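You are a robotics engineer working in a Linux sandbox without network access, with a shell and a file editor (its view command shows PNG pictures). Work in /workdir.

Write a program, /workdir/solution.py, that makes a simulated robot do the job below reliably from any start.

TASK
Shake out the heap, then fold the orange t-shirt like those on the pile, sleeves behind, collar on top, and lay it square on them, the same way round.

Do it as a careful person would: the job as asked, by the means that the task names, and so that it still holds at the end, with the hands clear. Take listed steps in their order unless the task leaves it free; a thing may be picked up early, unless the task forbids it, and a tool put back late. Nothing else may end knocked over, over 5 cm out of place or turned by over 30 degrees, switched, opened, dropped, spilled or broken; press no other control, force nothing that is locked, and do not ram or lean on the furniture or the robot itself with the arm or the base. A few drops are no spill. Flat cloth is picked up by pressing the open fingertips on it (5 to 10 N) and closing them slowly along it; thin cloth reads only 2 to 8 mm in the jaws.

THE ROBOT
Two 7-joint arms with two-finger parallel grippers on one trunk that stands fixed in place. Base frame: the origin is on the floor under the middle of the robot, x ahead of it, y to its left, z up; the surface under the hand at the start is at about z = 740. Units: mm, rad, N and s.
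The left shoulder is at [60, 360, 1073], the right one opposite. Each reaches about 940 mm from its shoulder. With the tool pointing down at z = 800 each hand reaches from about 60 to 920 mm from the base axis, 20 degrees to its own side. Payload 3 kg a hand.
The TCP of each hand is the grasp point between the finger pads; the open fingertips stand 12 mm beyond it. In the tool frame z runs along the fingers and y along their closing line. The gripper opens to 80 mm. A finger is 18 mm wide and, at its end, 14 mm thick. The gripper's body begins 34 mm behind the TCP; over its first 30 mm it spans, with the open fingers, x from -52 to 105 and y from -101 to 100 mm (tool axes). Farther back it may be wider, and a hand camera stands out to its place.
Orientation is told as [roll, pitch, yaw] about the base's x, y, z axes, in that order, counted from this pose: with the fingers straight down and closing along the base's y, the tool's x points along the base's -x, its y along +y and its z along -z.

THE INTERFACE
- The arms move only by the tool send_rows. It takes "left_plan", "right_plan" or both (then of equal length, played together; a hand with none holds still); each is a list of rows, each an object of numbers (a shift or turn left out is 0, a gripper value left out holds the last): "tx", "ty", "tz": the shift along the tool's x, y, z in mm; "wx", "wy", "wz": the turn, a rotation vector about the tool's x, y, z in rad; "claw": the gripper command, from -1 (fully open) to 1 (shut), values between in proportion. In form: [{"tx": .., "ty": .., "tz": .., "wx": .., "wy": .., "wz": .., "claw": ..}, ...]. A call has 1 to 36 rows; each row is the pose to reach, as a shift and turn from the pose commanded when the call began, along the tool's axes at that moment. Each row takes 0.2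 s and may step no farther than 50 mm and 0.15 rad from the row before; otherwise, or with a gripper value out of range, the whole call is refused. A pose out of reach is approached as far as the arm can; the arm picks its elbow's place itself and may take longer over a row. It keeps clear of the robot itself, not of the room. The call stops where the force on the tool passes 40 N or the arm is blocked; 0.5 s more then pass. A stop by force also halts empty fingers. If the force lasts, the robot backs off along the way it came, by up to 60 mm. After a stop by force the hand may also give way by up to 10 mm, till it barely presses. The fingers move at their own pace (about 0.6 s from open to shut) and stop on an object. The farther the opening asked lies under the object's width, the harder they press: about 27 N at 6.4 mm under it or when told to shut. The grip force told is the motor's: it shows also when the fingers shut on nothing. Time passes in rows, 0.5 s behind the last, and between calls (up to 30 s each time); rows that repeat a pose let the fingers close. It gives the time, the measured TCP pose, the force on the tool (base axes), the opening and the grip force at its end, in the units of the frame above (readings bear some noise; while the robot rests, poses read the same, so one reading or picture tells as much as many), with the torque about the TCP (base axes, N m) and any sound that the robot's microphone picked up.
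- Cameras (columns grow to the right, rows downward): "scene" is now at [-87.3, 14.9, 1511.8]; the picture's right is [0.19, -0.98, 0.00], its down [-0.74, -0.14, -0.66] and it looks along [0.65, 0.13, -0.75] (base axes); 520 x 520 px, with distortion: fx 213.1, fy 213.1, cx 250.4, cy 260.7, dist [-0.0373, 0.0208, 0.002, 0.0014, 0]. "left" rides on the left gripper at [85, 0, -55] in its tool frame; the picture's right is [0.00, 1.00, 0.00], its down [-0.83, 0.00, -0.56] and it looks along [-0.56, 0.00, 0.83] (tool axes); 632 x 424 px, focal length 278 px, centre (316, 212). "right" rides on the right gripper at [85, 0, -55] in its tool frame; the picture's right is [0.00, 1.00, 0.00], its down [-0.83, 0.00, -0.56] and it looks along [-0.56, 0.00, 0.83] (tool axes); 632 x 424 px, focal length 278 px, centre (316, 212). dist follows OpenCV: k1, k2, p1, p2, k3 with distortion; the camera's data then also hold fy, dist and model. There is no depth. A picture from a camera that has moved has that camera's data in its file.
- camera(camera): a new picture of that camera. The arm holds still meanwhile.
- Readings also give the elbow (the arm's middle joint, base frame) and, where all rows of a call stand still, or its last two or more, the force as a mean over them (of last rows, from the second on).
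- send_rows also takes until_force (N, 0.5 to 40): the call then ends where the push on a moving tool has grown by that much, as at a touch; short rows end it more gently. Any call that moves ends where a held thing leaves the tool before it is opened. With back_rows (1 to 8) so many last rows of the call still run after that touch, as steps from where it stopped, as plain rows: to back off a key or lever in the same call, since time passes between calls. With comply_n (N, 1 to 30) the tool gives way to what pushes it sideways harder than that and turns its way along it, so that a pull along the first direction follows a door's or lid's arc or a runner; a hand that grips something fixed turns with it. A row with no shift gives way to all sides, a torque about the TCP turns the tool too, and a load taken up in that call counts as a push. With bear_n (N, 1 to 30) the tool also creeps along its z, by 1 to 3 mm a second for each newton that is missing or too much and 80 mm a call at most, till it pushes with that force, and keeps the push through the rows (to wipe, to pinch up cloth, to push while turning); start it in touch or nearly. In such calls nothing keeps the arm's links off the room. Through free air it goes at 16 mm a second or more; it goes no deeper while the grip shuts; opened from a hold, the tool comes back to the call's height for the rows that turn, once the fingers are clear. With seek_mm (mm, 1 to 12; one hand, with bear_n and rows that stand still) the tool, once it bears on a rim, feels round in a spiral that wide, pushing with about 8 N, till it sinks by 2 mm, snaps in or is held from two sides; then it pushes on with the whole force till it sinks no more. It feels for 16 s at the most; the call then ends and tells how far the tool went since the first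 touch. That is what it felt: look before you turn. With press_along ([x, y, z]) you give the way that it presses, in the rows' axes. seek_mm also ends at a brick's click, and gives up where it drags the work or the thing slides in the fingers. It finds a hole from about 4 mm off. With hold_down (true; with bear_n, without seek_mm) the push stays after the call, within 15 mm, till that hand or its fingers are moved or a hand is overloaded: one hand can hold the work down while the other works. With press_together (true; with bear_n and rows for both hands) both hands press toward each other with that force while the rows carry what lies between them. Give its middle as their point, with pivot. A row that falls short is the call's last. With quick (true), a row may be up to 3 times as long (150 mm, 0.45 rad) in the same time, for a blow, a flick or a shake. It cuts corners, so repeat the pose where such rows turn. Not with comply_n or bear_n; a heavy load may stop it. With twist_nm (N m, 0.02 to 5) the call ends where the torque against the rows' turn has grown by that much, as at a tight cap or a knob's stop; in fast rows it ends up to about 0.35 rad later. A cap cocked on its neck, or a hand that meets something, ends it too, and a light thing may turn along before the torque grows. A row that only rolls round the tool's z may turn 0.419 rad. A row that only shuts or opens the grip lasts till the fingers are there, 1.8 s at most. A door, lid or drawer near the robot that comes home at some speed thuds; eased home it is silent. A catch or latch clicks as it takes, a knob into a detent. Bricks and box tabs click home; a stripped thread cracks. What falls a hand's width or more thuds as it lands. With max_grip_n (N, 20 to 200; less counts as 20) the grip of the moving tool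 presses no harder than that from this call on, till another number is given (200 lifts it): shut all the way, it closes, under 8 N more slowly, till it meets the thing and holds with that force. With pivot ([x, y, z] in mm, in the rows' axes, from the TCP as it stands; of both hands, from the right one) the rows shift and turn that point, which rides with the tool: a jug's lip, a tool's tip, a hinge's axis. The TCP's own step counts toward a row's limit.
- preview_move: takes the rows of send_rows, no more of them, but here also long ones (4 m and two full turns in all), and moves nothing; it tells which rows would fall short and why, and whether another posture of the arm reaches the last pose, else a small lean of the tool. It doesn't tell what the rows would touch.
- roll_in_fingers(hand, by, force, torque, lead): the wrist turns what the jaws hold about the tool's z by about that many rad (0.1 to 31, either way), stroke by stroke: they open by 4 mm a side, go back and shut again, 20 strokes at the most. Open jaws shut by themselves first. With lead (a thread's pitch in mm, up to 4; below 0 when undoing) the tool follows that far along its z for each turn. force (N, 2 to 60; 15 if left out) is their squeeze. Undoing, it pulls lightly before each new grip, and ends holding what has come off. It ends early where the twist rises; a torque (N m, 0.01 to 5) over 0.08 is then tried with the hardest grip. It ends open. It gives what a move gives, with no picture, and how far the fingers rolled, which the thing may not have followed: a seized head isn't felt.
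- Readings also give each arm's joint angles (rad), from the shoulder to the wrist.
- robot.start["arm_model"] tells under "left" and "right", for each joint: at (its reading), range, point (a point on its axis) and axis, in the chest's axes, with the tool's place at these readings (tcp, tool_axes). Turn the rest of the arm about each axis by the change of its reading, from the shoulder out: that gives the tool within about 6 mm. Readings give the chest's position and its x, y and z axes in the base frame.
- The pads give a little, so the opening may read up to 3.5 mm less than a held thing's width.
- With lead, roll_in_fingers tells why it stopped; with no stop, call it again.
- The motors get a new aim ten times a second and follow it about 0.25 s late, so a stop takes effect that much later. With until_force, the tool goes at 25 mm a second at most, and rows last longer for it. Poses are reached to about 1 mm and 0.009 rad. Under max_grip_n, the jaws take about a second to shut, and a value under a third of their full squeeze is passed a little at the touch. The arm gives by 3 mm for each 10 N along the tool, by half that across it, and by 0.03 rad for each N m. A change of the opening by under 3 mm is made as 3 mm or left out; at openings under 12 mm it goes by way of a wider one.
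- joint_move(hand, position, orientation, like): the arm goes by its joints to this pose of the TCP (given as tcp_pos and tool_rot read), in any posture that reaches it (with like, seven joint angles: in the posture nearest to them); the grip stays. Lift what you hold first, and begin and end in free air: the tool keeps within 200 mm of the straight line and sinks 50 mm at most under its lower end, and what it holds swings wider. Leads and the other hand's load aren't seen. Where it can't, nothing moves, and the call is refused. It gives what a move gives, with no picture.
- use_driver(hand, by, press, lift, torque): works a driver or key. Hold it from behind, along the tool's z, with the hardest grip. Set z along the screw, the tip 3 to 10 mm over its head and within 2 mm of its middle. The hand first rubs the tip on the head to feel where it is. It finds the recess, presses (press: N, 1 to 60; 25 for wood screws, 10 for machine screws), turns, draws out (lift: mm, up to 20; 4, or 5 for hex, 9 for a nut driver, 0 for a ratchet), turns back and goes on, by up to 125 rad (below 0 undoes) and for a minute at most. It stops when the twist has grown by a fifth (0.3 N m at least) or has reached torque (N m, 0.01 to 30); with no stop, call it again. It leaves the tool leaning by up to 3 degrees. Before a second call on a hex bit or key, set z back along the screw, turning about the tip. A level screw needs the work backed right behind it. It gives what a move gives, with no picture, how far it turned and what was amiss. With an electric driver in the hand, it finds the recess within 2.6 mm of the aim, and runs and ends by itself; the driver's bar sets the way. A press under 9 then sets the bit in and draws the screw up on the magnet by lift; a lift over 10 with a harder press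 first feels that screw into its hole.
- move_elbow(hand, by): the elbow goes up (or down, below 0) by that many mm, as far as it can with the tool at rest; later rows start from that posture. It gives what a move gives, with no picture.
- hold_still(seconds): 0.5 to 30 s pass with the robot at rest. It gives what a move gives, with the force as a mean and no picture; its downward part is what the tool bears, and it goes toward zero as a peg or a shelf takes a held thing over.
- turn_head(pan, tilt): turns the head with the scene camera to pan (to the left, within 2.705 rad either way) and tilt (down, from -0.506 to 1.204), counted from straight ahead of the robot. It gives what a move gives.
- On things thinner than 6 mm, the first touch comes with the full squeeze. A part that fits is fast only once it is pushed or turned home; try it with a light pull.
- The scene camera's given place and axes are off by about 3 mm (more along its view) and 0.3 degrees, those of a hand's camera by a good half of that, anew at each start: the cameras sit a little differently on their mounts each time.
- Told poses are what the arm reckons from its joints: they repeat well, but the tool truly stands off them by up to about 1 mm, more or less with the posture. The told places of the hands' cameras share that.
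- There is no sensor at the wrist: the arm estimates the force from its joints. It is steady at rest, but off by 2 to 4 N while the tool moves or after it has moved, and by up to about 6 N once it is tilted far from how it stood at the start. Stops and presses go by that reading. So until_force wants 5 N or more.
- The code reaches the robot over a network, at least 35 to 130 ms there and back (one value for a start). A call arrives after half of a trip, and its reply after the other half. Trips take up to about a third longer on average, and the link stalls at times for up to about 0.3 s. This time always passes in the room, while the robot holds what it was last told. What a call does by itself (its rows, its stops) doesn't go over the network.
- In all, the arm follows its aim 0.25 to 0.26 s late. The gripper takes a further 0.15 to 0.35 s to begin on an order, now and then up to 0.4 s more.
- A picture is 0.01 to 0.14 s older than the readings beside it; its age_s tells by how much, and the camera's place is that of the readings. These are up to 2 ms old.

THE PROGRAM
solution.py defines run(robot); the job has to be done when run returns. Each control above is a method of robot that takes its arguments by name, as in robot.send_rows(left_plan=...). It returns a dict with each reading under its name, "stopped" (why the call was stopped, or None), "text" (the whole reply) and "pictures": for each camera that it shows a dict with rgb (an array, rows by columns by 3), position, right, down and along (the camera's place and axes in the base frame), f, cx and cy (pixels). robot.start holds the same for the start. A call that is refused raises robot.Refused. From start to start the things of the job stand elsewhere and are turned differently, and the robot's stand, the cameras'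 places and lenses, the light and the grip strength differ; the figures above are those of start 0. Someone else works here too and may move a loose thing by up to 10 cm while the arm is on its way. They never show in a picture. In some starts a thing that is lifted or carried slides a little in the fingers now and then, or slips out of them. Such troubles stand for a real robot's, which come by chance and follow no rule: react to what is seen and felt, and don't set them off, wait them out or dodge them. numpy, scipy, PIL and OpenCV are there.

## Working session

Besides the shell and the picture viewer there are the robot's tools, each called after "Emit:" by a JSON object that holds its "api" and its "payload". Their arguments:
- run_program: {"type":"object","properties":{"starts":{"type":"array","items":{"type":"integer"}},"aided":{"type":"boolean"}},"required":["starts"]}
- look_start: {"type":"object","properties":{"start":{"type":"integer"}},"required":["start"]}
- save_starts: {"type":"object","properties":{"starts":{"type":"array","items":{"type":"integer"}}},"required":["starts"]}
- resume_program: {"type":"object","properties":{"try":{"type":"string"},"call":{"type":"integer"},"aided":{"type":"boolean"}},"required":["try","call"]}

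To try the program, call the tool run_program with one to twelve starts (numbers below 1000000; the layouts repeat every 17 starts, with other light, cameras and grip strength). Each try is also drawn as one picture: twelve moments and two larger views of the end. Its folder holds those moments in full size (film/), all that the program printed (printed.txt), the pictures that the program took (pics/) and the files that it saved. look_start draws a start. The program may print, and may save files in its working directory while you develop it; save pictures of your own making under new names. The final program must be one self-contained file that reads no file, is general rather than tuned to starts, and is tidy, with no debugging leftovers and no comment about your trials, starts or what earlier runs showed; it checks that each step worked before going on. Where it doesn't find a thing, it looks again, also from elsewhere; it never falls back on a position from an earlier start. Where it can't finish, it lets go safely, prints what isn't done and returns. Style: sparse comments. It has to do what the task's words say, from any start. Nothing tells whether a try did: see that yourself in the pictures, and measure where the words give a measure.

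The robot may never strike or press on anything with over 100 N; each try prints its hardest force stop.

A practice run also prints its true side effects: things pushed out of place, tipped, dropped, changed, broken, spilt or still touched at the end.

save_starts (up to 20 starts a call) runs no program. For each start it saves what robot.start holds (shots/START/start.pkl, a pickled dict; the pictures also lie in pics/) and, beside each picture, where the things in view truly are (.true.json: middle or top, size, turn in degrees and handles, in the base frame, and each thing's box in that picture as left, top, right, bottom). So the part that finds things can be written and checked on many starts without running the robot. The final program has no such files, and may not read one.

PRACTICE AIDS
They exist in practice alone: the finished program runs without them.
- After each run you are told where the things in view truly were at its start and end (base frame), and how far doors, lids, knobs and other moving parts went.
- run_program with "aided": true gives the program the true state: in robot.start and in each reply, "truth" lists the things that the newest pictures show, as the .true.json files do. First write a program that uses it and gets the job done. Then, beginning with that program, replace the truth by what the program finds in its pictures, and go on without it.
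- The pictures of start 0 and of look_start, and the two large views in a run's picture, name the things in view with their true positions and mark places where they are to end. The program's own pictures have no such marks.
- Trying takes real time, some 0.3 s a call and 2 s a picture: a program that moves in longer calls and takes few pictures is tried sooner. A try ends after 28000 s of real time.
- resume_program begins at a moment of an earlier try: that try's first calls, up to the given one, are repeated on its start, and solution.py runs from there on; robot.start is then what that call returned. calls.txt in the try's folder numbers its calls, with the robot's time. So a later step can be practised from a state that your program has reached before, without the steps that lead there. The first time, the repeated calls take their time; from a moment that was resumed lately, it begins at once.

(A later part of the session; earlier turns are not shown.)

View /workdir/v/out.png

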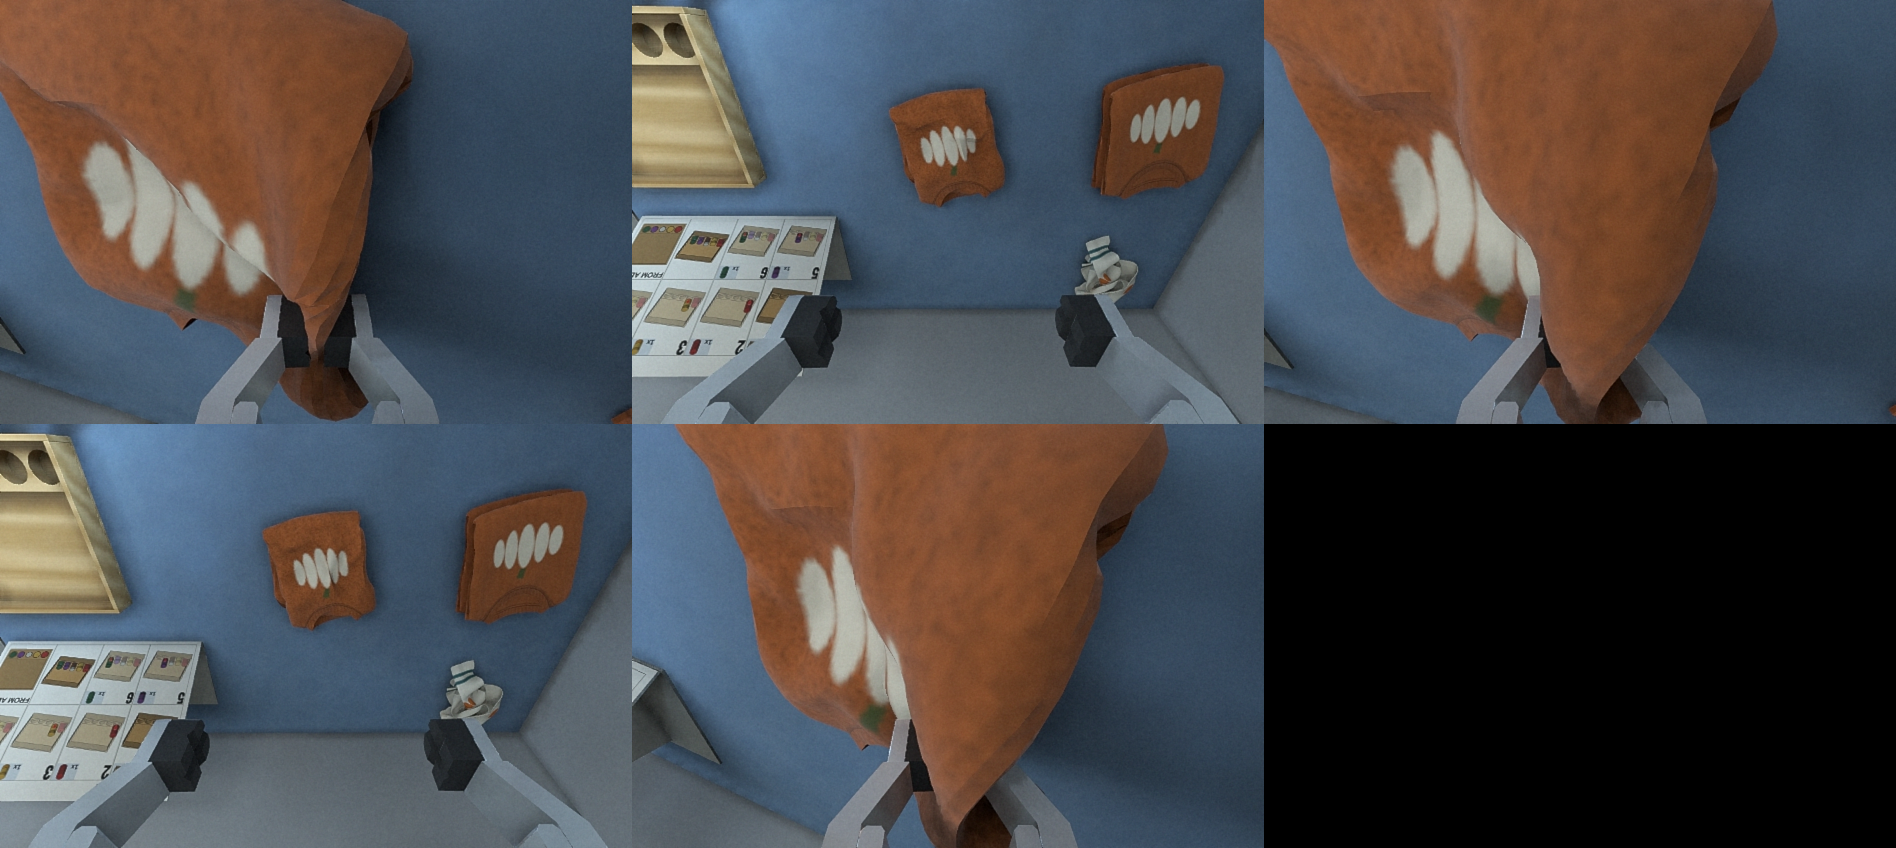

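```bash
cd /workdir; cat src/e_job.py
```

```text
# ---------------------------------------------------------------- the job

SURVEY = ((470, 320), (760, 320), (760, 50), (470, 50))
HEM_INSET = 22.0
PATIENCE = 1300.0  # seconds after which the job is not begun anew


def other(hand):
    return HANDS[1 - HANDS.index(hand)]


def by_hand(steps):
    return {hand: [step[hand] for step in steps] for hand in steps[0]}


def shared(points):
    """Two points, given to the hands so that neither has to reach far."""
    return min((dict(zip(HANDS, pair)) for pair in (points, points[::-1])),
               key=lambda share: sum(distance(hand, point) ** 4 for hand, point in share.items()))


def under_other_arm(hand, poses):
    if other(hand) not in poses:
        return False
    offset = poses[hand] - poses[other(hand)]
    return offset[0] < -120 and SIDE[hand] * offset[1] < 150


def approach(poses, hover):
    """A hand that has to pass under the other arm comes in low, from its own side."""
    ways = {}
    for hand, goal in poses.items():
        via = placed(goal, z=hover + 120)
        if under_other_arm(hand, poses):
            via = placed(goal, (goal[0], poses[other(hand)][1] + SIDE[hand] * 230), hover + 50)
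        ways[hand] = [via, placed(goal, z=hover)]
    return ways


def arc(start, target, z, points):
    """The way of a pinched edge up and over to the target."""
    travel = target - start[:2]
    return [placed(start, start[:2] + travel * (s / 2 + (1 - math.cos(math.pi * s)) / 4),
                   start[2] + s * (z - start[2]) + (0.37 * np.linalg.norm(travel) + 24) * math.sin(math.pi * s))
            for s in np.linspace(0, 1, points + 1)[1:]]


def vantage(point, height):
    """A pose of the left hand that shows the point in the part of the picture that the fingers leave free."""
    for pitch in np.arange(0.35, -0.3, -0.05):
        p = pose(point, TABLE + height, 0.0, pitch)
        p[0] -= height * math.tan(CAMERA_TILT - pitch - 0.2)
        p[:3] -= rotation(p) @ CAMERA
        if spare_reach("left", p) > 8:
            break
    return p


class Job:
    def __init__(self, robot):
        self.arms = Arms(robot)
        self.room = Room()
        self.spot = np.mean(SURVEY, 0)
        self.view = self.scene = None
        self.last_held, self.failed = [], []
        self.stacked = False
        self.to_do = "finding the shirt and the pile"

    def do(self):
        self.survey()
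        for attempt in range(8):
            if self.arms.now["clock"] > PATIENCE:
                break
            try:
                self.to_do = "shaking out, folding and stacking the shirt"
                frame = self.shake_out()
                self.to_do = "folding and stacking the shirt"
                frame = self.fold_sides(frame)
                frame = self.fold_in_half(frame)
                self.to_do = "laying the shirt square on the pile"
                self.stack(frame, 1.5 * attempt)
                self.to_do = None
                return
            except Setback as why:
                print("setback:", why)
                with contextlib.suppress(Setback):
                    self.let_go()

    # -------- looking

    def look(self, point, height, z):
        y = np.clip(point[1], -40, self.arms.wall - 160)
        self.arms.go({"left": [vantage((point[0], y), height)], "right": [REST["right"]]}, opening=80)
        return View(self.arms.picture("left"), z)

    def survey(self):
        views = [self.look(point, 480, TABLE + 4) for point in SURVEY]
        self.room.find_edges(views)
        for view in views:
            self.room.note(view)
        self.arms.wall = self.room.wall
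        self.find_pile(views)

    def find_pile(self, views):
        """The pile is a print on a folded shirt that lies well above the table."""
        guess = TABLE + 35
        views = [View(view.picture, guess) for view in views]
        known = self.room.pile
        sightings = [(view, motif.origin) for view in views for motif in view.motifs()
                     if known is None or np.linalg.norm(motif.origin - known.frame.origin) < 190]
        for _, point in sightings:
            close = self.look(point, 400, guess)
            motif = nearest(close.motifs(), point, 50)
            if motif is None:
                continue
            first = max((s for s in sightings if np.linalg.norm(s[1] - point) < 50),
                        key=lambda s: np.linalg.norm(s[0].eye - close.eye))
            if np.linalg.norm(first[0].eye[:2] - close.eye[:2]) < 120:
                aside = self.look(point - (0, 180), 400, guess)
                first = aside, (nearest(aside.motifs(), point, 50) or motif).origin
            height = height_by_parallax(first, (close, motif.origin))
            if TABLE + 20 < height < TABLE + 160 and self.measure_pile(close, motif.origin, height + 6):
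                return
        if known is None:
            raise Setback("no pile of folded shirts in sight")

    def measure_pile(self, view, near, top):
        motif = nearest(View(view.picture, top - 6).motifs(), near, 30)
        pile = motif and folded_shirt(view.picture, motif, top)
        if pile:
            self.room.set_pile(pile)
        return pile

    def pile_has_moved(self, view):
        pile = self.room.pile
        footprint = hull_mask(view.cast(pile.corners(-12), pile.top - 16)) & view.seen
        return footprint.sum() > 2000 and (~view.pale() & ~view.filled)[footprint].mean() > 0.04

    def outline(self, view):
        found = blobs(morph(view.filled & ~self.room.pile.silhouette(view, 5), cv2.MORPH_OPEN, 6), 7000)
        return next((Shape(blob, view) for blob in found if GRID[blob][:, 0].max() > self.room.edge + 20), None)

    def shirt(self, z=TABLE + 4):
        """The outline, at that height, of the shirt on the table; it is looked at anew once it has been touched."""
        if self.view is None:
            self.view = next(filter(None, map(self.view_of_shirt, (self.spot, *SURVEY))), None)
            self.scene = self.arms.picture("scene")
        shape = self.view and self.outline(View(self.view.picture, z))
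        if shape is None:
            raise Lost("the shirt is not on the table")
        return shape

    def view_of_shirt(self, spot):
        found = None
        for height in (520, 540, 580):
            view = self.look(spot, height, TABLE + 4)
            if self.pile_has_moved(view):
                self.survey()
                view = self.look(spot, height, TABLE + 4)
            self.room.note(view)
            shape = self.outline(view)
            if shape is None:
                break
            found, self.spot = view, (shape.points.min(0) + shape.points.max(0)) / 2
            whole = not (morph(shape.mask, cv2.MORPH_DILATE, 10) & ~view.seen).any()
            if whole and np.linalg.norm(self.spot - spot) < 70:
                break
            spot = self.spot
        return found

    # -------- pinching and letting go

    def choose(self, options, hover, then=lambda grips: {}):
        """The best grips, one for each hand, that the arms can take and carry on with, with room between them."""
        def cost(pair):
            return sum(grip.cost + sum(np.all(np.abs(grip.pose - old) < (25, 25, 25, 0.3, 0.1, 0.1)) for old in self.failed)
                       for grip in pair)

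        pairs = sorted(itertools.product(*(found[:40] for found in options.values())), key=cost)
        for pair in pairs[:16] + pairs[16:400:7]:
            grips = dict(zip(options, pair))
            poses, later = {hand: grip.pose for hand, grip in grips.items()}, then(grips)
            ways = {hand: [placed(p, z=p[2] + 15 * under_other_arm(hand, poses))
                           for p in way + [poses[hand]] + later.get(hand, [])]
                    for hand, way in approach(poses, hover).items()}
            if apart(poses) and self.arms.fits(ways):
                return grips
        raise OutOfReach("the shirt cannot be reached where it lies")

    def rest(self):
        self.arms.go({hand: [REST[hand]] for hand in HANDS}, opening=80)
        for hand in HANDS:
            self.arms.straighten(hand)

    def pinch(self, grips, hover, opening, force=7.0, rows=6):
        arms = self.arms
        self.view = None
        self.last_held = [grip.pose[:2] for grip in grips.values()]
        earlier, self.failed = self.failed, self.failed + [grip.pose for grip in grips.values()]
        arms.go(approach({hand: grip.pose for hand, grip in grips.items()}, hover), opening)
        if newly_covered(self.scene, arms.picture("scene")) > 60:
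            raise Setback("something has been moved")
        arms.go({hand: [placed(grip.pose, z=grip.pose[2] + 35)] for hand, grip in grips.items()}, step=25)
        arms.go({hand: [placed(grip.pose, z=grip.pose[2] + 5)] for hand, grip in grips.items()}, until_force=force + 2)
        self.close_along(grips, opening, force, rows)
        self.failed = earlier + [grip.pose for hand, grip in grips.items() if not arms.holds(hand)]
        self.check_hold(grips)

    def close_along(self, grips, opening, force, rows):
        """Press on the cloth and close slowly; after a stop by force, go on from where the fingers are."""
        arms = self.arms
        arms.bear(grips, force, opening)
        goals = {hand: arms.pose(hand) + grip.shift for hand, grip in grips.items()}
        for _ in range(3):
            tracks = {hand: np.linspace(arms.pose(hand), goal, rows + 1)[1:] for hand, goal in goals.items()}
            if not arms.play(tracks, np.linspace(opening, 0, rows + 1)[1:], bear_n=force, max_grip_n=60):
                break
            opening, force = min(map(arms.width, grips)), 0.8 * force
            arms.bear(grips, force, opening)
        arms.bear(grips, force, 0)

    def check_hold(self, hands):
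        for hand in hands:
            if not self.arms.holds(hand):
                raise Setback(f"no cloth in the {hand} hand")

    def carry(self, ways, **options):
        self.arms.go(ways, opening=0, **options)
        self.check_hold(ways)

    def succeeds(self, step):
        """Do the step; if it fails, let go."""
        try:
            step()
        except Setback as why:
            print("trying again:", why)
            self.let_go()
            return False
        return True

    def release(self, hands, opening, sweeps=None):
        arms = self.arms
        self.last_held, self.failed, self.stacked = [arms.pose(hand)[:2] for hand in hands], [], False
        arms.set_opening(hands, opening)
        ends = {hand: arms.pose(hand) + np.r_[sweeps[hand] if sweeps else (0, 0), 3, 0, 0, 0] for hand in hands}
        arms.go({hand: [end, placed(end, z=max(end[2] + 60, TABLE + 110))] for hand, end in ends.items()})
        self.withdraw()

    def withdraw(self):
        """Back to rest; a hand under the other arm leaves first, and sideways."""
        now = {hand: self.arms.pose(hand) for hand in HANDS}
        ways = approach(now, 0)
        self.arms.go({hand: [placed(now[hand], ways[hand][0][:2], max(now[hand][2], TABLE + 200))]
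                      for hand in HANDS}, opening=80)
        self.rest()

    def let_go(self):
        """Put down whatever is held, and clear the hands away."""
        arms = self.arms
        self.view = None
        holding = [hand for hand in HANDS if arms.holds(hand) and arms.pose(hand)[2] > TABLE + 220]
        if holding:
            arms.set_opening([other(holding[0])], 45)
            with contextlib.suppress(Setback):
                return self.trail(holding[0])
        arms.set_opening(HANDS, 45)
        for hand, height in zip(sorted(HANDS, key=lambda hand: -arms.pose(hand)[0]), (230, 110)):
            with contextlib.suppress(Setback):
                arms.go({hand: [placed(arms.pose(hand), z=max(arms.pose(hand)[2], TABLE + height))]})
        self.withdraw()

    # -------- shaking out

    def airing_places(self):
        """Frames on the free table: to hold the shirt up over, and for the far end of a loose lay."""
        hem = self.room.layout()
        near = max(self.room.edge, 310)
        return (Frame(hem.at(x - hem.origin[0]), hem.angle)
                for x in (np.clip(near + 130, 450, 600), min(hem.origin[0] - 30, near + 350)))

    def shake_out(self):
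        done = None
        for _ in range(12):
            after_hem, done = done == self.spread_by_hem, None
            try:
                shape = self.shirt()
                hems = [hem for hem in shape.hems() if hem.origin[0] > self.room.edge + 30]
                spread = after_hem and hems and abs(hems[0].angle) < 0.6
                if spread and not shape.printed and self.lies_ready(shape, shape.aligned(hems[0], 230)):
                    return shape.aligned(hems[0], 230)
                fresh = [frame for frame in hems if not self.held_before(shape.corners(frame, HEM_INSET)).all()]
                steps = [(self.spread_by_tips,), (self.fetch,)]
                if spread and shape.printed:
                    steps.insert(0, (self.turn_over, hems[0]))
                elif after_hem:
                    steps.insert(0, (self.spread_by_shoulders,))
                elif fresh:
                    steps.insert(0, (self.spread_by_hem, fresh[0]))
                for step, *arguments in steps:
                    with contextlib.suppress(OutOfReach):
                        step(shape, *arguments)
                        done = step
                        break
            except Lost:
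                self.fetch_from_pile()
            except Setback as why:
                print("trying again:", why)
                self.let_go()
        raise Setback("the shirt would not lie flat")

    def held_before(self, points):
        return np.array([any(np.linalg.norm(point - old) < 80 for old in self.last_held) for point in points])

    def on_table(self, frame, stations, margin):
        nearest_x = np.minimum(frame.at(stations, 200)[:, 0], frame.at(stations, -200)[:, 0])
        return stations[nearest_x > self.room.edge + margin]

    def lies_ready(self, shape, frame):
        """The body has its full width and length, both sleeves are out, and there is room for the hands."""
        body = shape.sides(frame, np.linspace(-30, -220, 8))
        sleeves = shape.sides(frame, self.on_table(frame, np.linspace(-280, -340, 4), 10))
        collar = shape.ends(frame)[0]
        return (all(np.all(np.abs(body[s] - BODY / 2) < 12) for s in (1, -1))
                and np.all(np.abs(shape.edge(frame, np.linspace(-130, 130, 7))) < 18)
                and all(len(sleeves[s]) and np.median(sleeves[s]) > BODY / 2 + 12 for s in (1, -1))
                and (collar < 22 - LENGTH or frame.at(collar)[0] < self.room.edge + 12)
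                and all(all(self.side_grips(shape, frame, s).values()) for s in (1, -1))
                and all(self.hem_grips(frame, (-18, -18), (66, -66)).values()))

    def take_up(self, points, opening, hover):
        """Pinch two points, one for each hand, and hang the shirt from them high over the table."""
< truncated lines 335-414 >
        frame = self.room.layout()
        both, air, gap = self.take_up(shared(shape.corners(hem, HEM_INSET)), 35, TABLE + 130)
        gap = self.shake(both, air, gap + 3, BODY - 2 * HEM_INSET)
        self.carry(by_hand([both(frame, -480, 470, gap)]))
        self.arms.go(by_hand([both(frame, -450, 390, gap), both(frame, -94, 60, gap), both(frame, -22, 25, gap)]))
        self.spot = frame.at(-205)
        self.release(HANDS, 40)

    def fetch(self, shape):
        """With one hand, draw the shirt out onto the free table."""
        self.rest()
        tips = sorted(shape.tips, key=lambda tip: -np.linalg.norm(tip - shape.centre))
        for point in self.behind(shape, tips) + [shape.centre]:
            for hand in sorted(HANDS, key=lambda hand: distance(hand, point)):
                with contextlib.suppress(OutOfReach):
                    return self.drag_out(hand, point, TOUCH)
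        raise Setback("the shirt is out of reach")

    def fetch_from_pile(self):
        if not self.stacked:
            raise Hopeless("the shirt is not on the table")
        self.rest()
        pile = self.room.pile
        self.drag_out("left", pile.frame.at(-40), pile.top + 25)

    def drag_out(self, hand, point, z):
        grips = self.choose({hand: self.room.grips(hand, point, -SIDE[hand] * QUARTER, z=z)}, z + 150)
        self.pinch(grips, z + 150, 45)
        self.carry({hand: [placed(self.arms.pose(hand), z=z + 250)]})
        self.trail(hand)

    def trail(self, hand):
        """Lay what hangs from one hand across the free table, the held end on that hand's side."""
        air, _ = self.airing_places()
        aside = min(air.origin[1] - SIDE[hand] * 400, self.arms.wall - 130)
        self.arms.go({other(hand): [placed(REST[other(hand)], (400, aside))]})
        self.arms.go({hand: [pose(air.at(20, SIDE[hand] * v), TABLE + z, -SIDE[hand] * 1.2)
                             for v, z in ((0, 540), (-140, 540), (-140, 440), (100, 150), (170, 55))]})
        self.spot = air.at(20)
        self.release([hand], 40)
        self.last_held = []

    # -------- folding

    def side_grips(self, shape, frame, side):
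        """The hem's corner goes to the hand of that side, and the sleeve to the other one."""
        def grips(hand, u, v, pitch, twist):
            point = frame.at(u, side * v)
            on_table = np.isfinite(v) and point[0] > self.room.edge + 24
            return self.room.grips(hand, point, frame.angle, pitch, side * frame.axes[1], 32, twist=twist) if on_table else []

        own = HANDS[side < 0]
        on_sleeve = []
        for (u, cost), tip in zip(SLEEVE_STATIONS.items(), shape.sides(frame, list(SLEEVE_STATIONS))[side]):
            for shift, more in ((10, 0.0), (20, 0.1), (0, 0.25), (-12, 0.6)):
                v = np.minimum(tip - 10, tip / 2 + 70 + shift)
                on_sleeve += [grip._replace(cost=grip.cost + cost + more)
                              for grip in grips(other(own), u, v, SLEEVE_PITCH[side], 0.54)]
        cheapest = {}
        for grip in sorted(on_sleeve, key=lambda grip: grip.cost):
            cheapest.setdefault(tuple(grip.pose[3:]), grip)
        return {own: grips(own, -27, shape.sides(frame, [-27])[side][0] - 8, -0.15, 0.8), other(own): list(cheapest.values())}

    def hem_grips(self, frame, depths, lanes):
        return {hand: self.room.grips(hand, point, frame.angle - SIDE[hand] * QUARTER, -0.3, frame.axes[0], 32, twist=0.4)
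                for hand, point in zip(HANDS, frame.at(np.array(depths), np.array(lanes)))}

    def fold(self, options, crease, z, points, pull=0.0):
        """Carry the pinched edge over the crease, whose u axis points at that edge; a failure is only told.

        With a pull, the shirt and its crease are first drawn that far along this axis.
        """
        def askew(grip):
            return abs(math.cos(grip.pose[3] - crease.angle))

        def target(grip):
            u, v = crease.local(grip.closed[:2])
            return crease.at(16 * askew(grip) - u + pull, v)

        def way(hand, grip):
            start = placed(grip.closed, grip.closed[:2] + pull * crease.axes[0])
            return [placed(start, z=start[2] + 22)] * bool(pull) + arc(start, target(grip), z[hand], points)

        def ways(grips):
            return {hand: way(hand, grip) for hand, grip in grips.items()}

        def carry_over():
            self.pinch(grips, TABLE + 110, 32)
            for part in (slice(2), slice(2, None)):
                self.carry({hand: poses[part] for hand, poses in ways(grips).items()})

        grips = self.choose(options, TABLE + 110, ways)
        if not self.succeeds(carry_over):
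            return False
        self.release(grips, 28, {hand: -30 * (1 - askew(grip)) * crease.axes[0] for hand, grip in grips.items()})
        return True

    def hanging(self, frame):
        """How much of the collar's end hangs over the table's edge, given the frame at the hem."""
        return float(np.clip(self.room.edge - frame.at(-LENGTH)[0], 0, 70))

    def fold_sides(self, frame):
        """Fold each side in, with the opposite edge as the guide; the hem's end, which ends underneath, a little farther.

        The right side goes first: it trails when the shirt is drawn onto the pile, and the left one holds it then.
        """
        half = self.room.pile.width / 2 - 4
        slack = 0.1 * self.hanging(frame)
        for side, depth, sleeve_z, taper in ((-1, 220, TABLE + 31, 0.03), (1, 360, TABLE + 44, 0.035)):
            own = HANDS[side < 0]
            guide = self.shirt().sides(frame, np.linspace(-25, -depth, 12))[-side]
            for attempt in range(4):
                shape = self.shirt()
                frame = shape.aligned(frame, depth, -side, guide)
                excess = shape.sides(frame, self.on_table(frame, np.linspace(-35, -365, 18), 10))[side] - half
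                if excess.max() < 17 and excess.min() > -27:
                    break
                options = self.side_grips(shape, frame, side)
                options = {hand: options[hand] for hand, out in ((own, excess[0]), (other(own), excess[-6:].max()))
                           if out > 30}
                if attempt == 3 or not options or not excess.min() > -27:
                    raise Setback("a side did not fold straight")
                crease = Frame(frame.at(-325, side * (half + 9 - slack)), frame.angle + side * (QUARTER - taper + slack / 500))
                self.fold(options, crease, {own: TABLE + 26, other(own): sleeve_z}, 10)
        return frame

    def fold_in_half(self, frame):
        """Bring the hem up behind the collar; the frame returned is at the new fold."""
        for attempt in range(3):
            shape = self.shirt(TABLE + 20)
            frame = shape.aligned(frame, 310)
            collar = shape.ends(frame)[0]
            if collar > -320:
                break
            length = LENGTH if frame.at(collar)[0] < self.room.edge + 16 else 3 - collar
            lanes = np.fmax(64, [reach[0] - 24 for reach in shape.sides(frame, [-30]).values()]) * (1, -1)
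            options = self.hem_grips(frame, np.fmin(shape.edge(frame, lanes), 0) - 18 - 7 * attempt, lanes)
            crease = Frame(frame.at(self.room.pile.length + 2 - length), frame.angle)
            pull = self.hanging(frame) * (self.hanging(frame) > 30)
            if self.fold(options, crease, dict.fromkeys(HANDS, TABLE + 38), 16, pull):
                self.spot = crease.at(pull - self.room.pile.length / 2)
                return Frame(crease.at(pull), crease.angle)
        raise Setback("the shirt did not fold in half")

    # -------- stacking

    def stack(self, frame, slack):
        """Turn the folded shirt face up beside the pile, draw it onto the pile and smooth it."""
        frame = self.turn_face_up(frame)
        for attempt in range(3):
            self.check_pile()
            shirt = self.folded(frame, attempt)
            motif, area = self.print_on(self.view.picture, shirt.frame.origin, TABLE + 26)
            if abs(shirt.frame.local(motif.origin)[1]) > 18 or abs(wrap(motif.angle - shirt.frame.angle, math.pi)) > 0.2:
                raise Setback("the front is not in the middle of the folded shirt")
            if self.succeeds(functools.partial(self.draw, shirt, attempt)):
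                break
        else:
            raise Setback("the folded shirt could not be drawn onto the pile")
        self.press()
        offset, overhang = self.on_pile(shirt, motif, area)
        if offset > 19 + slack or overhang > 16 + slack:
            raise Setback("the shirt does not lie square on the pile")

    def check_pile(self):
        pile = self.room.pile
        if not self.measure_pile(self.look(pile.frame.origin, 400, pile.top), pile.frame.at(pile.motif), pile.top):
            self.survey()

    def folded(self, frame, pinches):
        """The folded shirt on the table, given roughly the frame at its fold; failed pinches leave dents in it."""
        pile = self.room.pile
        shape = self.shirt(TABLE + 14)
        frame = shape.aligned(frame, 150)
        length = -shape.ends(frame)[0]
        if frame.at(-length)[0] < self.room.edge + 12:
            length = pile.length
        reach = np.array([*shape.sides(frame, self.on_table(frame, np.linspace(-20, -170, 8), 10)).values()])
        if not (np.all(np.abs(reach - pile.width / 2 + 2) < 20 + 8 * pinches) and abs(length - pile.length) < 22):
            raise Setback("the folded shirt is not of the pile's size")
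        middle = Frame(frame.at(-length / 2), wrap(frame.angle + math.pi))
        return Pile(middle, 2 * float(np.median(reach)), length, TABLE, 0.0)

    def print_on(self, picture, near, z):
        view = View(picture, z)
        motif = nearest(view.motifs(), near, 90)
        if motif is None:
            raise Setback("the front of the folded shirt does not show")
        return motif, (view.pale() & view.filled & (np.linalg.norm(GRID - motif.origin, axis=-1) < 85)).sum()

    def turn_face_up(self, frame):
        """Hang the folded shirt from both ends of its fold and lay it down the other way; return the frame at the fold."""
        def both(place, u, z):
            return {hand: pose(place.at(u, SIDE[hand] * 63), TABLE + z, place.angle - SIDE[hand] * QUARTER, -0.15)
                    for hand in HANDS}

        for attempt in range(3):
            shirt = self.folded(frame, attempt)
            frame = Frame(shirt.frame.at(-shirt.length / 2), wrap(shirt.frame.angle + math.pi))
            grips = self.choose({hand: self.room.grips(hand, p[:2], p[3], p[4], frame.axes[0], 40, TOUCH + 4, 0.25)
                                 for hand, p in both(frame, -18 - 5 * attempt, 0).items()}, TABLE + 110)
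            if self.succeeds(lambda: (self.pinch(grips, TABLE + 110, 40, 10), self.carry(by_hand([both(frame, -48, 70)])))):
                break
        else:
            raise Setback("the folded shirt could not be picked up")
        landing = self.room.landing()
        self.carry(by_hand([both(frame, -95, 160), both(frame, -125, 262)]))
        self.carry(by_hand([both(landing, 102, 262)]))
        self.carry(by_hand([both(landing, u, z) for u, z in ((95, 208), (35, 153), (-45, 78), (-92, 26))]), step=30)
        self.spot = landing.origin
        self.release(HANDS, 36)
        return Frame(landing.origin, landing.angle + math.pi)

    def draw(self, shirt, attempt):
        """Scoop up all layers of the left edge and draw the shirt by it onto the pile.

        It trails and never hangs free, which would open it. The hand ends leaned back, clear of the wall.
        """
        arms, target, top = self.arms, self.room.pile.frame, self.room.pile.top
        opening, outward = 42 + 6 * attempt, shirt.frame.axes[1]
        point = shirt.frame.at(5.0, shirt.width / 2 + 10 - opening / 2)
        options = self.room.grips("left", point, shirt.frame.angle, 0.0, outward, opening, TOUCH + 6, 0.25, -0.33)
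        grip = self.choose({"left": options}, TABLE + 110)["left"]
        self.pinch({"left": grip}, TABLE + 110, opening, 13, 10)
        self.carry({"left": [placed(grip.closed, grip.closed[:2] + 10 * outward, TABLE + 80)]})
        if arms.width("left") < 5.6 - 0.8 * attempt:
            self.carry({"left": [placed(grip.pose, z=TOUCH + 16)]}, step=20)
            raise Setback("not all layers are in the fingers")
        behind, aside = target.local(point)
        steer = -0.45 * behind * math.exp((150 + aside) / 300)
        end = pose(target.at(7.0, shirt.width / 2 - 50), top + 70, target.angle, roll=0.5)
        end[1] -= max(0.0, underside(end)[:, 1].max() - self.room.wall - 8)
        self.stacked = True
        self.carry({"left": [pose(target.at(5 + steer, -160), top + 84, target.angle, roll=-0.1),
                             pose(target.at(7.0, -30), top + 84, target.angle), end]}, step=20)
        arms.set_opening(["left"], 45)
        arms.go({"left": [placed(end, z=top + 150), pose(target.at(0.0, -30), top + 170, target.angle)]})
        self.spot, self.failed = target.origin, []

    def press(self):
        """Flatten the shirt on the pile with the open fingertips."""
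        arms, pile = self.arms, self.room.pile
        yaw = min(pile.frame.angle + QUARTER, 1.75)
        for u, v in ((-48, -58), (-48, 0), (-48, 58), (35, 58), (35, 0), (35, -58)):
            here, there = arms.pose("left"), pose(pile.frame.at(u, v), pile.top + 70, yaw)
            arms.go({"left": [placed(here, z=max(here[2], there[2])), there, placed(there, z=pile.top + 34)]}, opening=80)
            arms.bear(["left"], 15, 80, 7)
        arms.go({"left": [placed(arms.pose("left"), z=pile.top + 180)]})

    def on_pile(self, shirt, motif, area):
        """How far the shirt is off the pile's middle, told by its print, and how far any cloth stands out."""
        pile = self.room.pile
        view = self.look(pile.frame.origin, 400, pile.top + 10)
        self.scene = self.arms.picture("scene")
        seen, seen_area = self.print_on(view.picture, pile.frame.origin, pile.top + 24)
        blob = next((blob for blob in blobs(morph(view.filled, cv2.MORPH_OPEN, 4), 15000) if sample(blob, seen.origin)), None)
        if blob is None or seen_area < 0.7 * area or abs(wrap(seen.angle - pile.frame.angle, math.pi)) > 0.22:
            raise Setback("the shirt is crumpled")
        offset = np.abs(pile.frame.local(seen.origin) - shirt.frame.local(motif.origin)).max()
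        return offset, (np.abs(pile.frame.local(GRID[blob])) - (pile.length / 2, pile.width / 2)).max()


def run(robot):
    job = Job(robot)
    try:
        job.do()
    except (Setback, Hopeless) as why:
        print("giving up:", why)
    try:
        job.let_go() if job.to_do else job.rest()
    except Setback as why:
        print("the hands could not be cleared:", why)
    print(f"not done: {job.to_do}" if job.to_do else "done")
```

```bash
cd /workdir; cat src/a_head.py src/c_arms.py
```

```text
"""Shake out a heaped T-shirt, fold it like those on the pile and lay it on them."""
import contextlib
import functools
import itertools
import math
from typing import NamedTuple

import cv2
import numpy as np
from scipy import ndimage
from scipy.spatial.transform import Rotation

HANDS = ("left", "right")
SIDE = {"left": 1, "right": -1}
TABLE = 740.0
QUARTER = math.pi / 2

# The garment lying flat: width of the body, and length from the hem to the collar's tips.
BODY, LENGTH = 320.0, 422.0


class Setback(Exception):
    """A step did not work; the job can go on from a new look."""


class OutOfReach(Setback):
    """No grip was found for a step; nothing has been moved."""


class Lost(Setback):
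    """The shirt is not to be seen beside the pile."""


class Hopeless(Exception):
    """The job cannot go on."""


def unit(angle):
    return np.array([math.cos(angle), math.sin(angle)])


def heading(v):
    return math.atan2(v[1], v[0])


def wrap(angle, period=2 * math.pi):
    return (angle + period / 2) % period - period / 2


class Frame(NamedTuple):
    """Axes on the table: u runs along the angle, v to its left."""
    origin: np.ndarray
    angle: float

    @property
    def axes(self):
        return np.array([unit(self.angle), unit(self.angle + QUARTER)])

    def at(self, u, v=0.0):
        return self.origin + np.stack(np.broadcast_arrays(u, v), -1) @ self.axes

    def local(self, points):
        return (points - self.origin) @ self.axes.T


# ---------------------------------------------------------------- moving

DOWN = np.diag([-1.0, 1.0, -1.0])
SHOULDER = {"left": np.array([60.0, 360.0, 1073.0]), "right": np.array([60.0, -360.0, 1073.0])}
SPAN, LEAST_SPAN = 718.0, 320.0
CAMERA = np.array([85.0, 0.0, -55.0])
CAMERA_TILT = 0.594
TOUCH = TABLE + 15


def pose(point, z, yaw=0.0, pitch=0.0, roll=0.0):
    """A pose is x, y, z, yaw, pitch, roll. Pitch leans the hand without tilting the fingers' closing line."""
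    return np.array([point[0], point[1], z, yaw, pitch, roll])


def placed(old, point=None, z=None):
    return np.r_[old[:2] if point is None else point, old[2] if z is None else z, old[3:]]


def rotation(p):
    return Rotation.from_euler("xyz", p[[5, 4, 3]]).as_matrix() @ DOWN


def wrist(hand, p):
    """The wrist's place, counted from the shoulder."""
    return p[:3] - 207 * rotation(p)[:, 2] - SHOULDER[hand]


def spare_reach(hand, p):
    arm = wrist(hand, p)
    along = arm @ rotation(p)[:, 2]
    return SPAN - math.hypot(math.sqrt(arm @ arm - along ** 2) - 88, along)


def distance(hand, point):
    return np.linalg.norm(point[:2] - SHOULDER[hand][:2])


def leaned(hand, p):
    """The pose, leaned towards the shoulder as far as it takes to reach it."""
    home = unit(heading(SHOULDER[hand][:2] - p[:2]) - p[3])
    for lean in np.arange(0, 0.55, 0.02):
        tried = p + lean * np.array([0, 0, 0, 0, home[0], -home[1]])
        if spare_reach(hand, tried) >= (0 if lean == 0 else 6):
            break
    return tried


def stretch(legs, step):
    """Poses from start to goal for each hand, equally many, and near enough to each other to be rows."""
    count = max(1, *(math.ceil(np.linalg.norm((b - a)[:3]) / step) for a, b in legs.values()))
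    while True:
        tracks = {hand: [a] + [leaned(hand, p) for p in np.linspace(a, b, count + 1)[1:]] for hand, (a, b) in legs.items()}
        turn = max(np.linalg.norm(np.diff(track, axis=0)[:, 3:], axis=1).max() for track in tracks.values())
        if turn < 0.128 or count > 100:
            return {hand: track[1:] for hand, track in tracks.items()}
        count = max(count + 1, int(count * turn / 0.14))


REST = {"left": pose((480, 300), 1060), "right": pose((440, -340), 1080)}


class Arms:
    """Moves by ways: for each hand a list of poses, all lists of one length."""

    def __init__(self, robot):
        self.robot, self.now = robot, dict(robot.start)
        self.wall = math.inf

    def call(self, control, **arguments):
        try:
            reply = getattr(self.robot, control)(**arguments)
        except self.robot.Refused as refusal:
            raise Setback(f"{control} was refused: {refusal}") from None
        self.now.update(reply)
        return reply

    def pose(self, hand):
        return np.r_[self.now[hand + "_tcp_pos"], self.now[hand + "_tool_rot"][::-1]]

    def width(self, hand):
        return self.now[hand + "_width"]

    def holds(self, hand):
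        return 0.8 < self.width(hand) < 14

    def picture(self, hand):
        return self.call("camera", camera=hand)["pictures"][hand]

    def plans(self, tracks, openings=None):
        plans = {}
        for hand, track in tracks.items():
            here = self.pose(hand)
            axes = rotation(here)
            rows = plans[hand + "_plan"] = []
            for k, p in enumerate(track):
                values = np.r_[(p[:3] - here[:3]) @ axes, Rotation.from_matrix(axes.T @ rotation(p)).as_rotvec()]
                rows.append(dict(zip(("tx", "ty", "tz", "wx", "wy", "wz"), map(float, values))))
                if openings is not None:
                    rows[-1]["claw"] = float(1 - openings[k] / 40)
        return plans

    def tracks(self, ways, step):
        tracks = {hand: [self.pose(hand)] for hand in ways}
        for goals in zip(*ways.values()):
            legs = {hand: (tracks[hand][-1], leaned(hand, goal)) for hand, goal in zip(ways, goals)}
            for hand, poses in stretch(legs, step).items():
                tracks[hand] += poses
        return {hand: track[1:] for hand, track in tracks.items()}

    def fits(self, ways):
        rows = self.plans({hand: [leaned(hand, p) for p in way] for hand, way in ways.items()})
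        try:
            return "fall short" not in self.robot.preview_move(**rows)["text"]
        except self.robot.Refused:
            return False

    def play(self, tracks, openings=None, **options):
        return self.call("send_rows", **self.plans(tracks, openings), **options)["stopped"]

    def go(self, ways, opening=None, step=44.0, until_force=None):
        """Follow the ways; with until_force, return whether a touch ended them."""
        tracks = self.tracks(ways, step)
        options = {"until_force": until_force} if until_force else {}
        while any(tracks.values()):
            rows = 6 if self.mind_elbow(tracks.get("left", [])) else 36
            part = {hand: track[:rows] for hand, track in tracks.items()}
            tracks = {hand: track[rows:] for hand, track in tracks.items()}
            stopped = self.play(part, None if opening is None else [opening] * rows, **options)
            if stopped and until_force:
                return True
            if stopped:
                raise Setback(stopped)
            if any(np.linalg.norm(self.pose(hand)[:3] - track[-1][:3]) > 20 for hand, track in part.items()):
                raise Setback("a hand fell short of its goal")
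        return False

    def bear(self, hands, force, opening, rows=3):
        self.play({hand: [self.pose(hand)] * rows for hand in hands}, [opening] * rows, bear_n=force)

    def set_opening(self, hands, opening):
        self.play({hand: [self.pose(hand)] for hand in hands}, [opening])

    def mind_elbow(self, track):
        """Raise the left elbow if it has swung out and the track could take it to the wall; return whether so."""
        here, elbow = self.pose("left"), np.array(self.now["left_elbow"])
        swing = Frame(SHOULDER["left"][:2], heading(wrist("left", here))).local(elbow[:2])[1]
        bends = any(distance("left", p) < distance("left", here) - 100 for p in track)
        swung = swing > 35 and (bends or elbow[1] > self.wall - 160)
        if swung:
            self.call("move_elbow", hand="left", by=200)
        return swung

    def straighten(self, hand):
        """Undo the sideways creep of the elbow; the hand has to be in free air."""
        joints, here = self.now[hand + "_joint angles"], self.pose(hand)
        if abs(joints[2]) > 0.15:
            turn = -SIDE[hand] * heading(here[:2] - SHOULDER[hand][:2])
            like = [turn, joints[1], 0.0, joints[3], 0.0, joints[5], turn + SIDE[hand] * here[3]]
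            self.call("joint_move", hand=hand, position=here[:3].tolist(), orientation=here[:2:-1].tolist(),
                      like=[float(angle) for angle in like])
```

```bash
cd /workdir; cat src/d_plan.py; cat dev/y2.py; cat dev/x6.py | head -80
```

```text
# ---------------------------------------------------------------- planning

# The underside of a hand in its tool frame: fingertips, palm, the box behind it and the camera's stalk.
UNDERSIDE = np.array([(x, s * y, z) for s in (1, -1) for x, y, z in (
    (9, 32, 12), (-9, 32, 12), (0, 0, 12), (20, 100, -34), (-20, 100, -34), (31, 65, -34), (-31, 65, -34),
    (31, 30, -34), (-52, 22, -40), (72, 25, -43), (107, 25, -43))], float)

# For folding the left (1) and the right (-1) side: how the hand on the sleeve leans to pass under the other arm.
SLEEVE_PITCH = {1: -0.15, -1: -0.3}
# Where along the shirt a sleeve may be pinched, counted from the hem, and at what cost.
SLEEVE_STATIONS = {-325: 0.0, -345: 0.2, -305: 0.2, -288: 0.8}


def underside(p):
    return p[:3] + UNDERSIDE @ rotation(p).T


def apart(poses):
    """Whether there is room between the hands."""
    if len(poses) < 2:
        return True
    line = unit(heading(poses["left"] - poses["right"]))
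    return (underside(poses["left"])[:, :2] @ line).min() > (underside(poses["right"])[:, :2] @ line).max() + 12


def lattice(us, vs):
    return np.stack(np.meshgrid(us, vs), -1).reshape(-1, 2).astype(float)


class Grip(NamedTuple):
    """Where a hand comes down, and how it shifts while it closes so as not to drag the cloth."""
    pose: np.ndarray
    shift: np.ndarray
    cost: float

    @property
    def closed(self):
        return self.pose + self.shift


class Room:
    """What is known of the table: its near edge, its end at the wall on the left, its free surface and the pile."""

    def __init__(self):
        self.free = np.zeros(GRID.shape[:2], bool)
        self.edge = self.wall = self.pile = self.from_things = self.from_pile = None

    def find_edges(self, views):
        self.edge, self.wall = table_border(views, 0, -1, 700), table_border(views, 1, 1, 250) - 3

    def note(self, view):
        within = (GRID[..., 0] > self.edge) & (GRID[..., 1] < self.wall)
        surface = view.table(within & (GRID[..., 0] < self.edge + 550))
        for cloth in blobs(view.filled, 8000):
            surface |= cloth | (hull_mask(GRID[cloth]) & (self.free | view.pale()))
        seen = morph(view.seen, cv2.MORPH_ERODE, 8)
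        self.free[seen] = (morph(surface, cv2.MORPH_CLOSE, 10) & within)[seen]
        if self.pile:
            self.set_pile(self.pile)

    def set_pile(self, pile):
        self.pile = pile
        self.from_pile = distance_from(hull_mask(pile.corners(4)))
        things = ~self.free & (GRID[..., 0] > self.edge + 12) & (self.from_pile > 25)
        self.from_things = distance_from(morph(things, cv2.MORPH_OPEN, 6))

    def space(self, points):
        return np.minimum(sample(self.from_things, points), sample(self.from_pile, points))

    def clearance(self, p, shifts=np.zeros(2)):
        """The room round a hand at the pose, or at the pose shifted to many places."""
        points, heights = underside(p)[:, :2] + shifts[..., None, :], underside(p)[:, 2]
        pile = np.maximum(sample(self.from_pile, points), 3 * (heights - self.pile.top))
        table = 3 * (heights[UNDERSIDE[:, 2] < 0].min() - TABLE)
        return np.minimum(np.minimum(sample(self.from_things, points), pile).min(-1), table)

    def grips(self, hand, point, yaw, pitch=0.0, outward=(0.0, 0.0), opening=0.0, z=TOUCH, twist=1.6, roll=0.0):
        """The ways to pinch at a point that are in reach and clear of everything, nearest to the wish first."""
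        if point[0] < self.edge + 15 or distance(hand, point) < LEAST_SPAN:
            return []
        found = []
        turns = np.linspace(-twist, twist, 2 * math.ceil(twist / 0.27) + 1)
        for turn, lean in itertools.product(turns, (0, -0.15, -0.3, -0.42, 0.15, 0.3, 0.42)):
            p = pose(point, z, yaw + turn, lean, roll)
            spare, clearance = spare_reach(hand, p), self.clearance(p)
            if -3.0 < SIDE[hand] * p[3] < 1.9 and spare >= 0 and clearance >= 9:
                closing = np.r_[rotation(p)[:, 1], 0, 0, 0]
                cost = (1.6 * abs(turn) / twist + 2.5 * abs(lean - pitch)
                        + 0.06 * max(0, 20 - clearance) + 0.02 * max(0, 25 - spare))
                found.append(Grip(p, -(opening / 2 - 1) * (closing[:2] @ outward) * closing, cost))
        return sorted(found, key=lambda grip: grip.cost)

    def layout(self):
        """Where to lay the shirt, hem far and collar near, with room for the hands; the frame is at the hem."""
        cloth = np.vstack([lattice(range(-420, 11, 43), range(-160, 161, 40)),
                           lattice((-360, -325, -290), (-230, -195, 195, 230))])
        near = max(self.edge, 310)
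        hems = lattice(np.arange(near + LENGTH - 90, near + LENGTH + 140, 5), np.arange(-200, 330, 5))
        best = []
        for angle in (0.0, 0.1, -0.1):
            axes = Frame(np.zeros(2), angle)

            def room(u, v, pitch):
                on_table = (hems + axes.at(u, v))[:, 0] > self.edge + 30
                return np.where(on_table, self.clearance(pose(axes.at(u, v), TOUCH, angle, pitch), hems), -40)

            gaps = [self.space(hems[:, None] + axes.at(*cloth.T)).min(1)]
            for side, pitch in SLEEVE_PITCH.items():
                gaps.append(room(-27, side * 155, -0.15))
                gaps.append(np.max([room(u, side * 185, pitch) - 20 * cost for u, cost in SLEEVE_STATIONS.items()], 0))
            reach = np.max([np.linalg.norm(hems + axes.at(u, SIDE[hand] * v) - SHOULDER[hand][:2], axis=1)
                            for hand in HANDS for u, v in ((-18, 65), (-325, -200))], 0)
            overhang = np.maximum(0, near + 20 - (hems[:, 0] - LENGTH) + 150 * abs(angle))
            score = (np.minimum(np.min(gaps, 0), 26) - 20 * np.maximum(0, 6 - gaps[0]) - 0.15 * overhang
                     - 0.1 * np.maximum(0, reach - 750) - 0.4 * np.maximum(0, reach - 805) - 3 * np.maximum(0, reach - 830)
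                     - 50 * abs(angle) - 0.02 * np.abs(hems[:, 1]))
            best.append((score.max(), Frame(hems[score.argmax()], angle)))
        return max(best, key=lambda option: option[0])[1]

    def landing(self):
        """A frame for the middle of the folded shirt: in both hands' reach, and as nearly abreast of the pile as can be."""
        pile = self.pile
        offsets = lattice(range(-200, 201, 10), range(-560, -319, 10))
        places, axes = pile.frame.at(*offsets.T), Frame(np.zeros(2), np.clip(pile.frame.angle, -0.3, 0.15))
        taken = places[:, None] + axes.at(*np.vstack([lattice((-115, -40, 40, 115), (-95, 0, 95)),
                                                      [(-30, 185), (40, 185), (-92, 170), (-92, -170)]]).T)
        gap = np.minimum(self.space(taken).min(1), taken[:, :-2, 0].min(1) - max(self.edge, 310))
        reach = np.max([np.linalg.norm(places + axes.at(102, SIDE[hand] * 63) - SHOULDER[hand][:2], axis=1)
                        for hand in HANDS], 0)
        cramp = 415 - np.linalg.norm(places + axes.at(-92, 63) - SHOULDER["left"][:2], axis=1)
        cost = (np.abs(offsets[:, 0]) * np.exp((offsets[:, 1] + 320) / 250) - 0.12 * offsets[:, 1]
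                + 3 * np.maximum(0, [25 - gap, reach - 850, cramp]).sum(0) + 0.2 * np.maximum(0, reach - 800))
        return Frame(places[cost.argmin()], axes.angle)
def main(robot):
    job, frame = setup(robot); arms = job.arms
    for opening, roll, force in VARS:
        log('>>', opening, roll, force)
        job.view = None
        shirt = job.folded(frame, 3)
        outward = shirt.frame.axes[1]
        point = shirt.frame.at(5.0, shirt.width / 2 + 10 - opening / 2)
        grip = job.room.grips("left", point, shirt.frame.angle, 0.0, outward, opening, TOUCH + 6, 0.25, roll)[0]
        job.pinch({"left": grip}, TABLE + 110, opening, force, 10)
        for o in (11, 0):
            arms.set_opening(["left"], o)
        arms.go({"left": [placed(grip.closed, grip.closed[:2] + 10 * outward, TABLE + 80)]})
        arms.picture("left")
        arms.go({"left": [placed(grip.pose, z=TOUCH + 16)]}, step=20)
        arms.set_opening(["left"], 45)
        arms.go({"left": [placed(grip.pose, z=TABLE + 200)]})

LIMIT[0] = 120
def setup(robot):
    job = Job(robot); room = job.room
    room.free[:] = True; room.edge, room.wall = 393.0, 538.0; job.arms.wall = room.wall
    room.set_pile(Pile(Frame(np.array([708.0, 344.0]), 0.268), *[185.0, 225.0, 786.0, -36.0]))
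    job.spot = np.array([754.0, -37.0])
    return job, Frame(job.spot, 0.15 + math.pi)
def main(robot):
    job, frame = setup(robot); arms = job.arms
    for opening, roll, force in VARS:
        log('>>', opening, roll, force)
        job.view = None
        shirt = job.folded(frame, 3)
        outward = shirt.frame.axes[1]
        point = shirt.frame.at(5.0, shirt.width / 2 + 10 - opening / 2)
        grip = job.room.grips("left", point, shirt.frame.angle, 0.0, outward, opening, TOUCH + 6, 0.25, roll)[0]
        job.pinch({"left": grip}, TABLE + 110, opening, force, 10)
        for o in (11, 0):
            arms.set_opening(["left"], o)
        arms.go({"left": [placed(grip.closed, grip.closed[:2] + 10 * outward, TABLE + 80)]})
        arms.picture("left")
        arms.go({"left": [placed(grip.pose, z=TOUCH + 16)]}, step=20)
        arms.set_opening(["left"], 45)
        arms.go({"left": [placed(grip.pose, z=TABLE + 200)]})

VARS=((42,-0.2,13),(56,-0.17,13),(56,-0.33,13))
```

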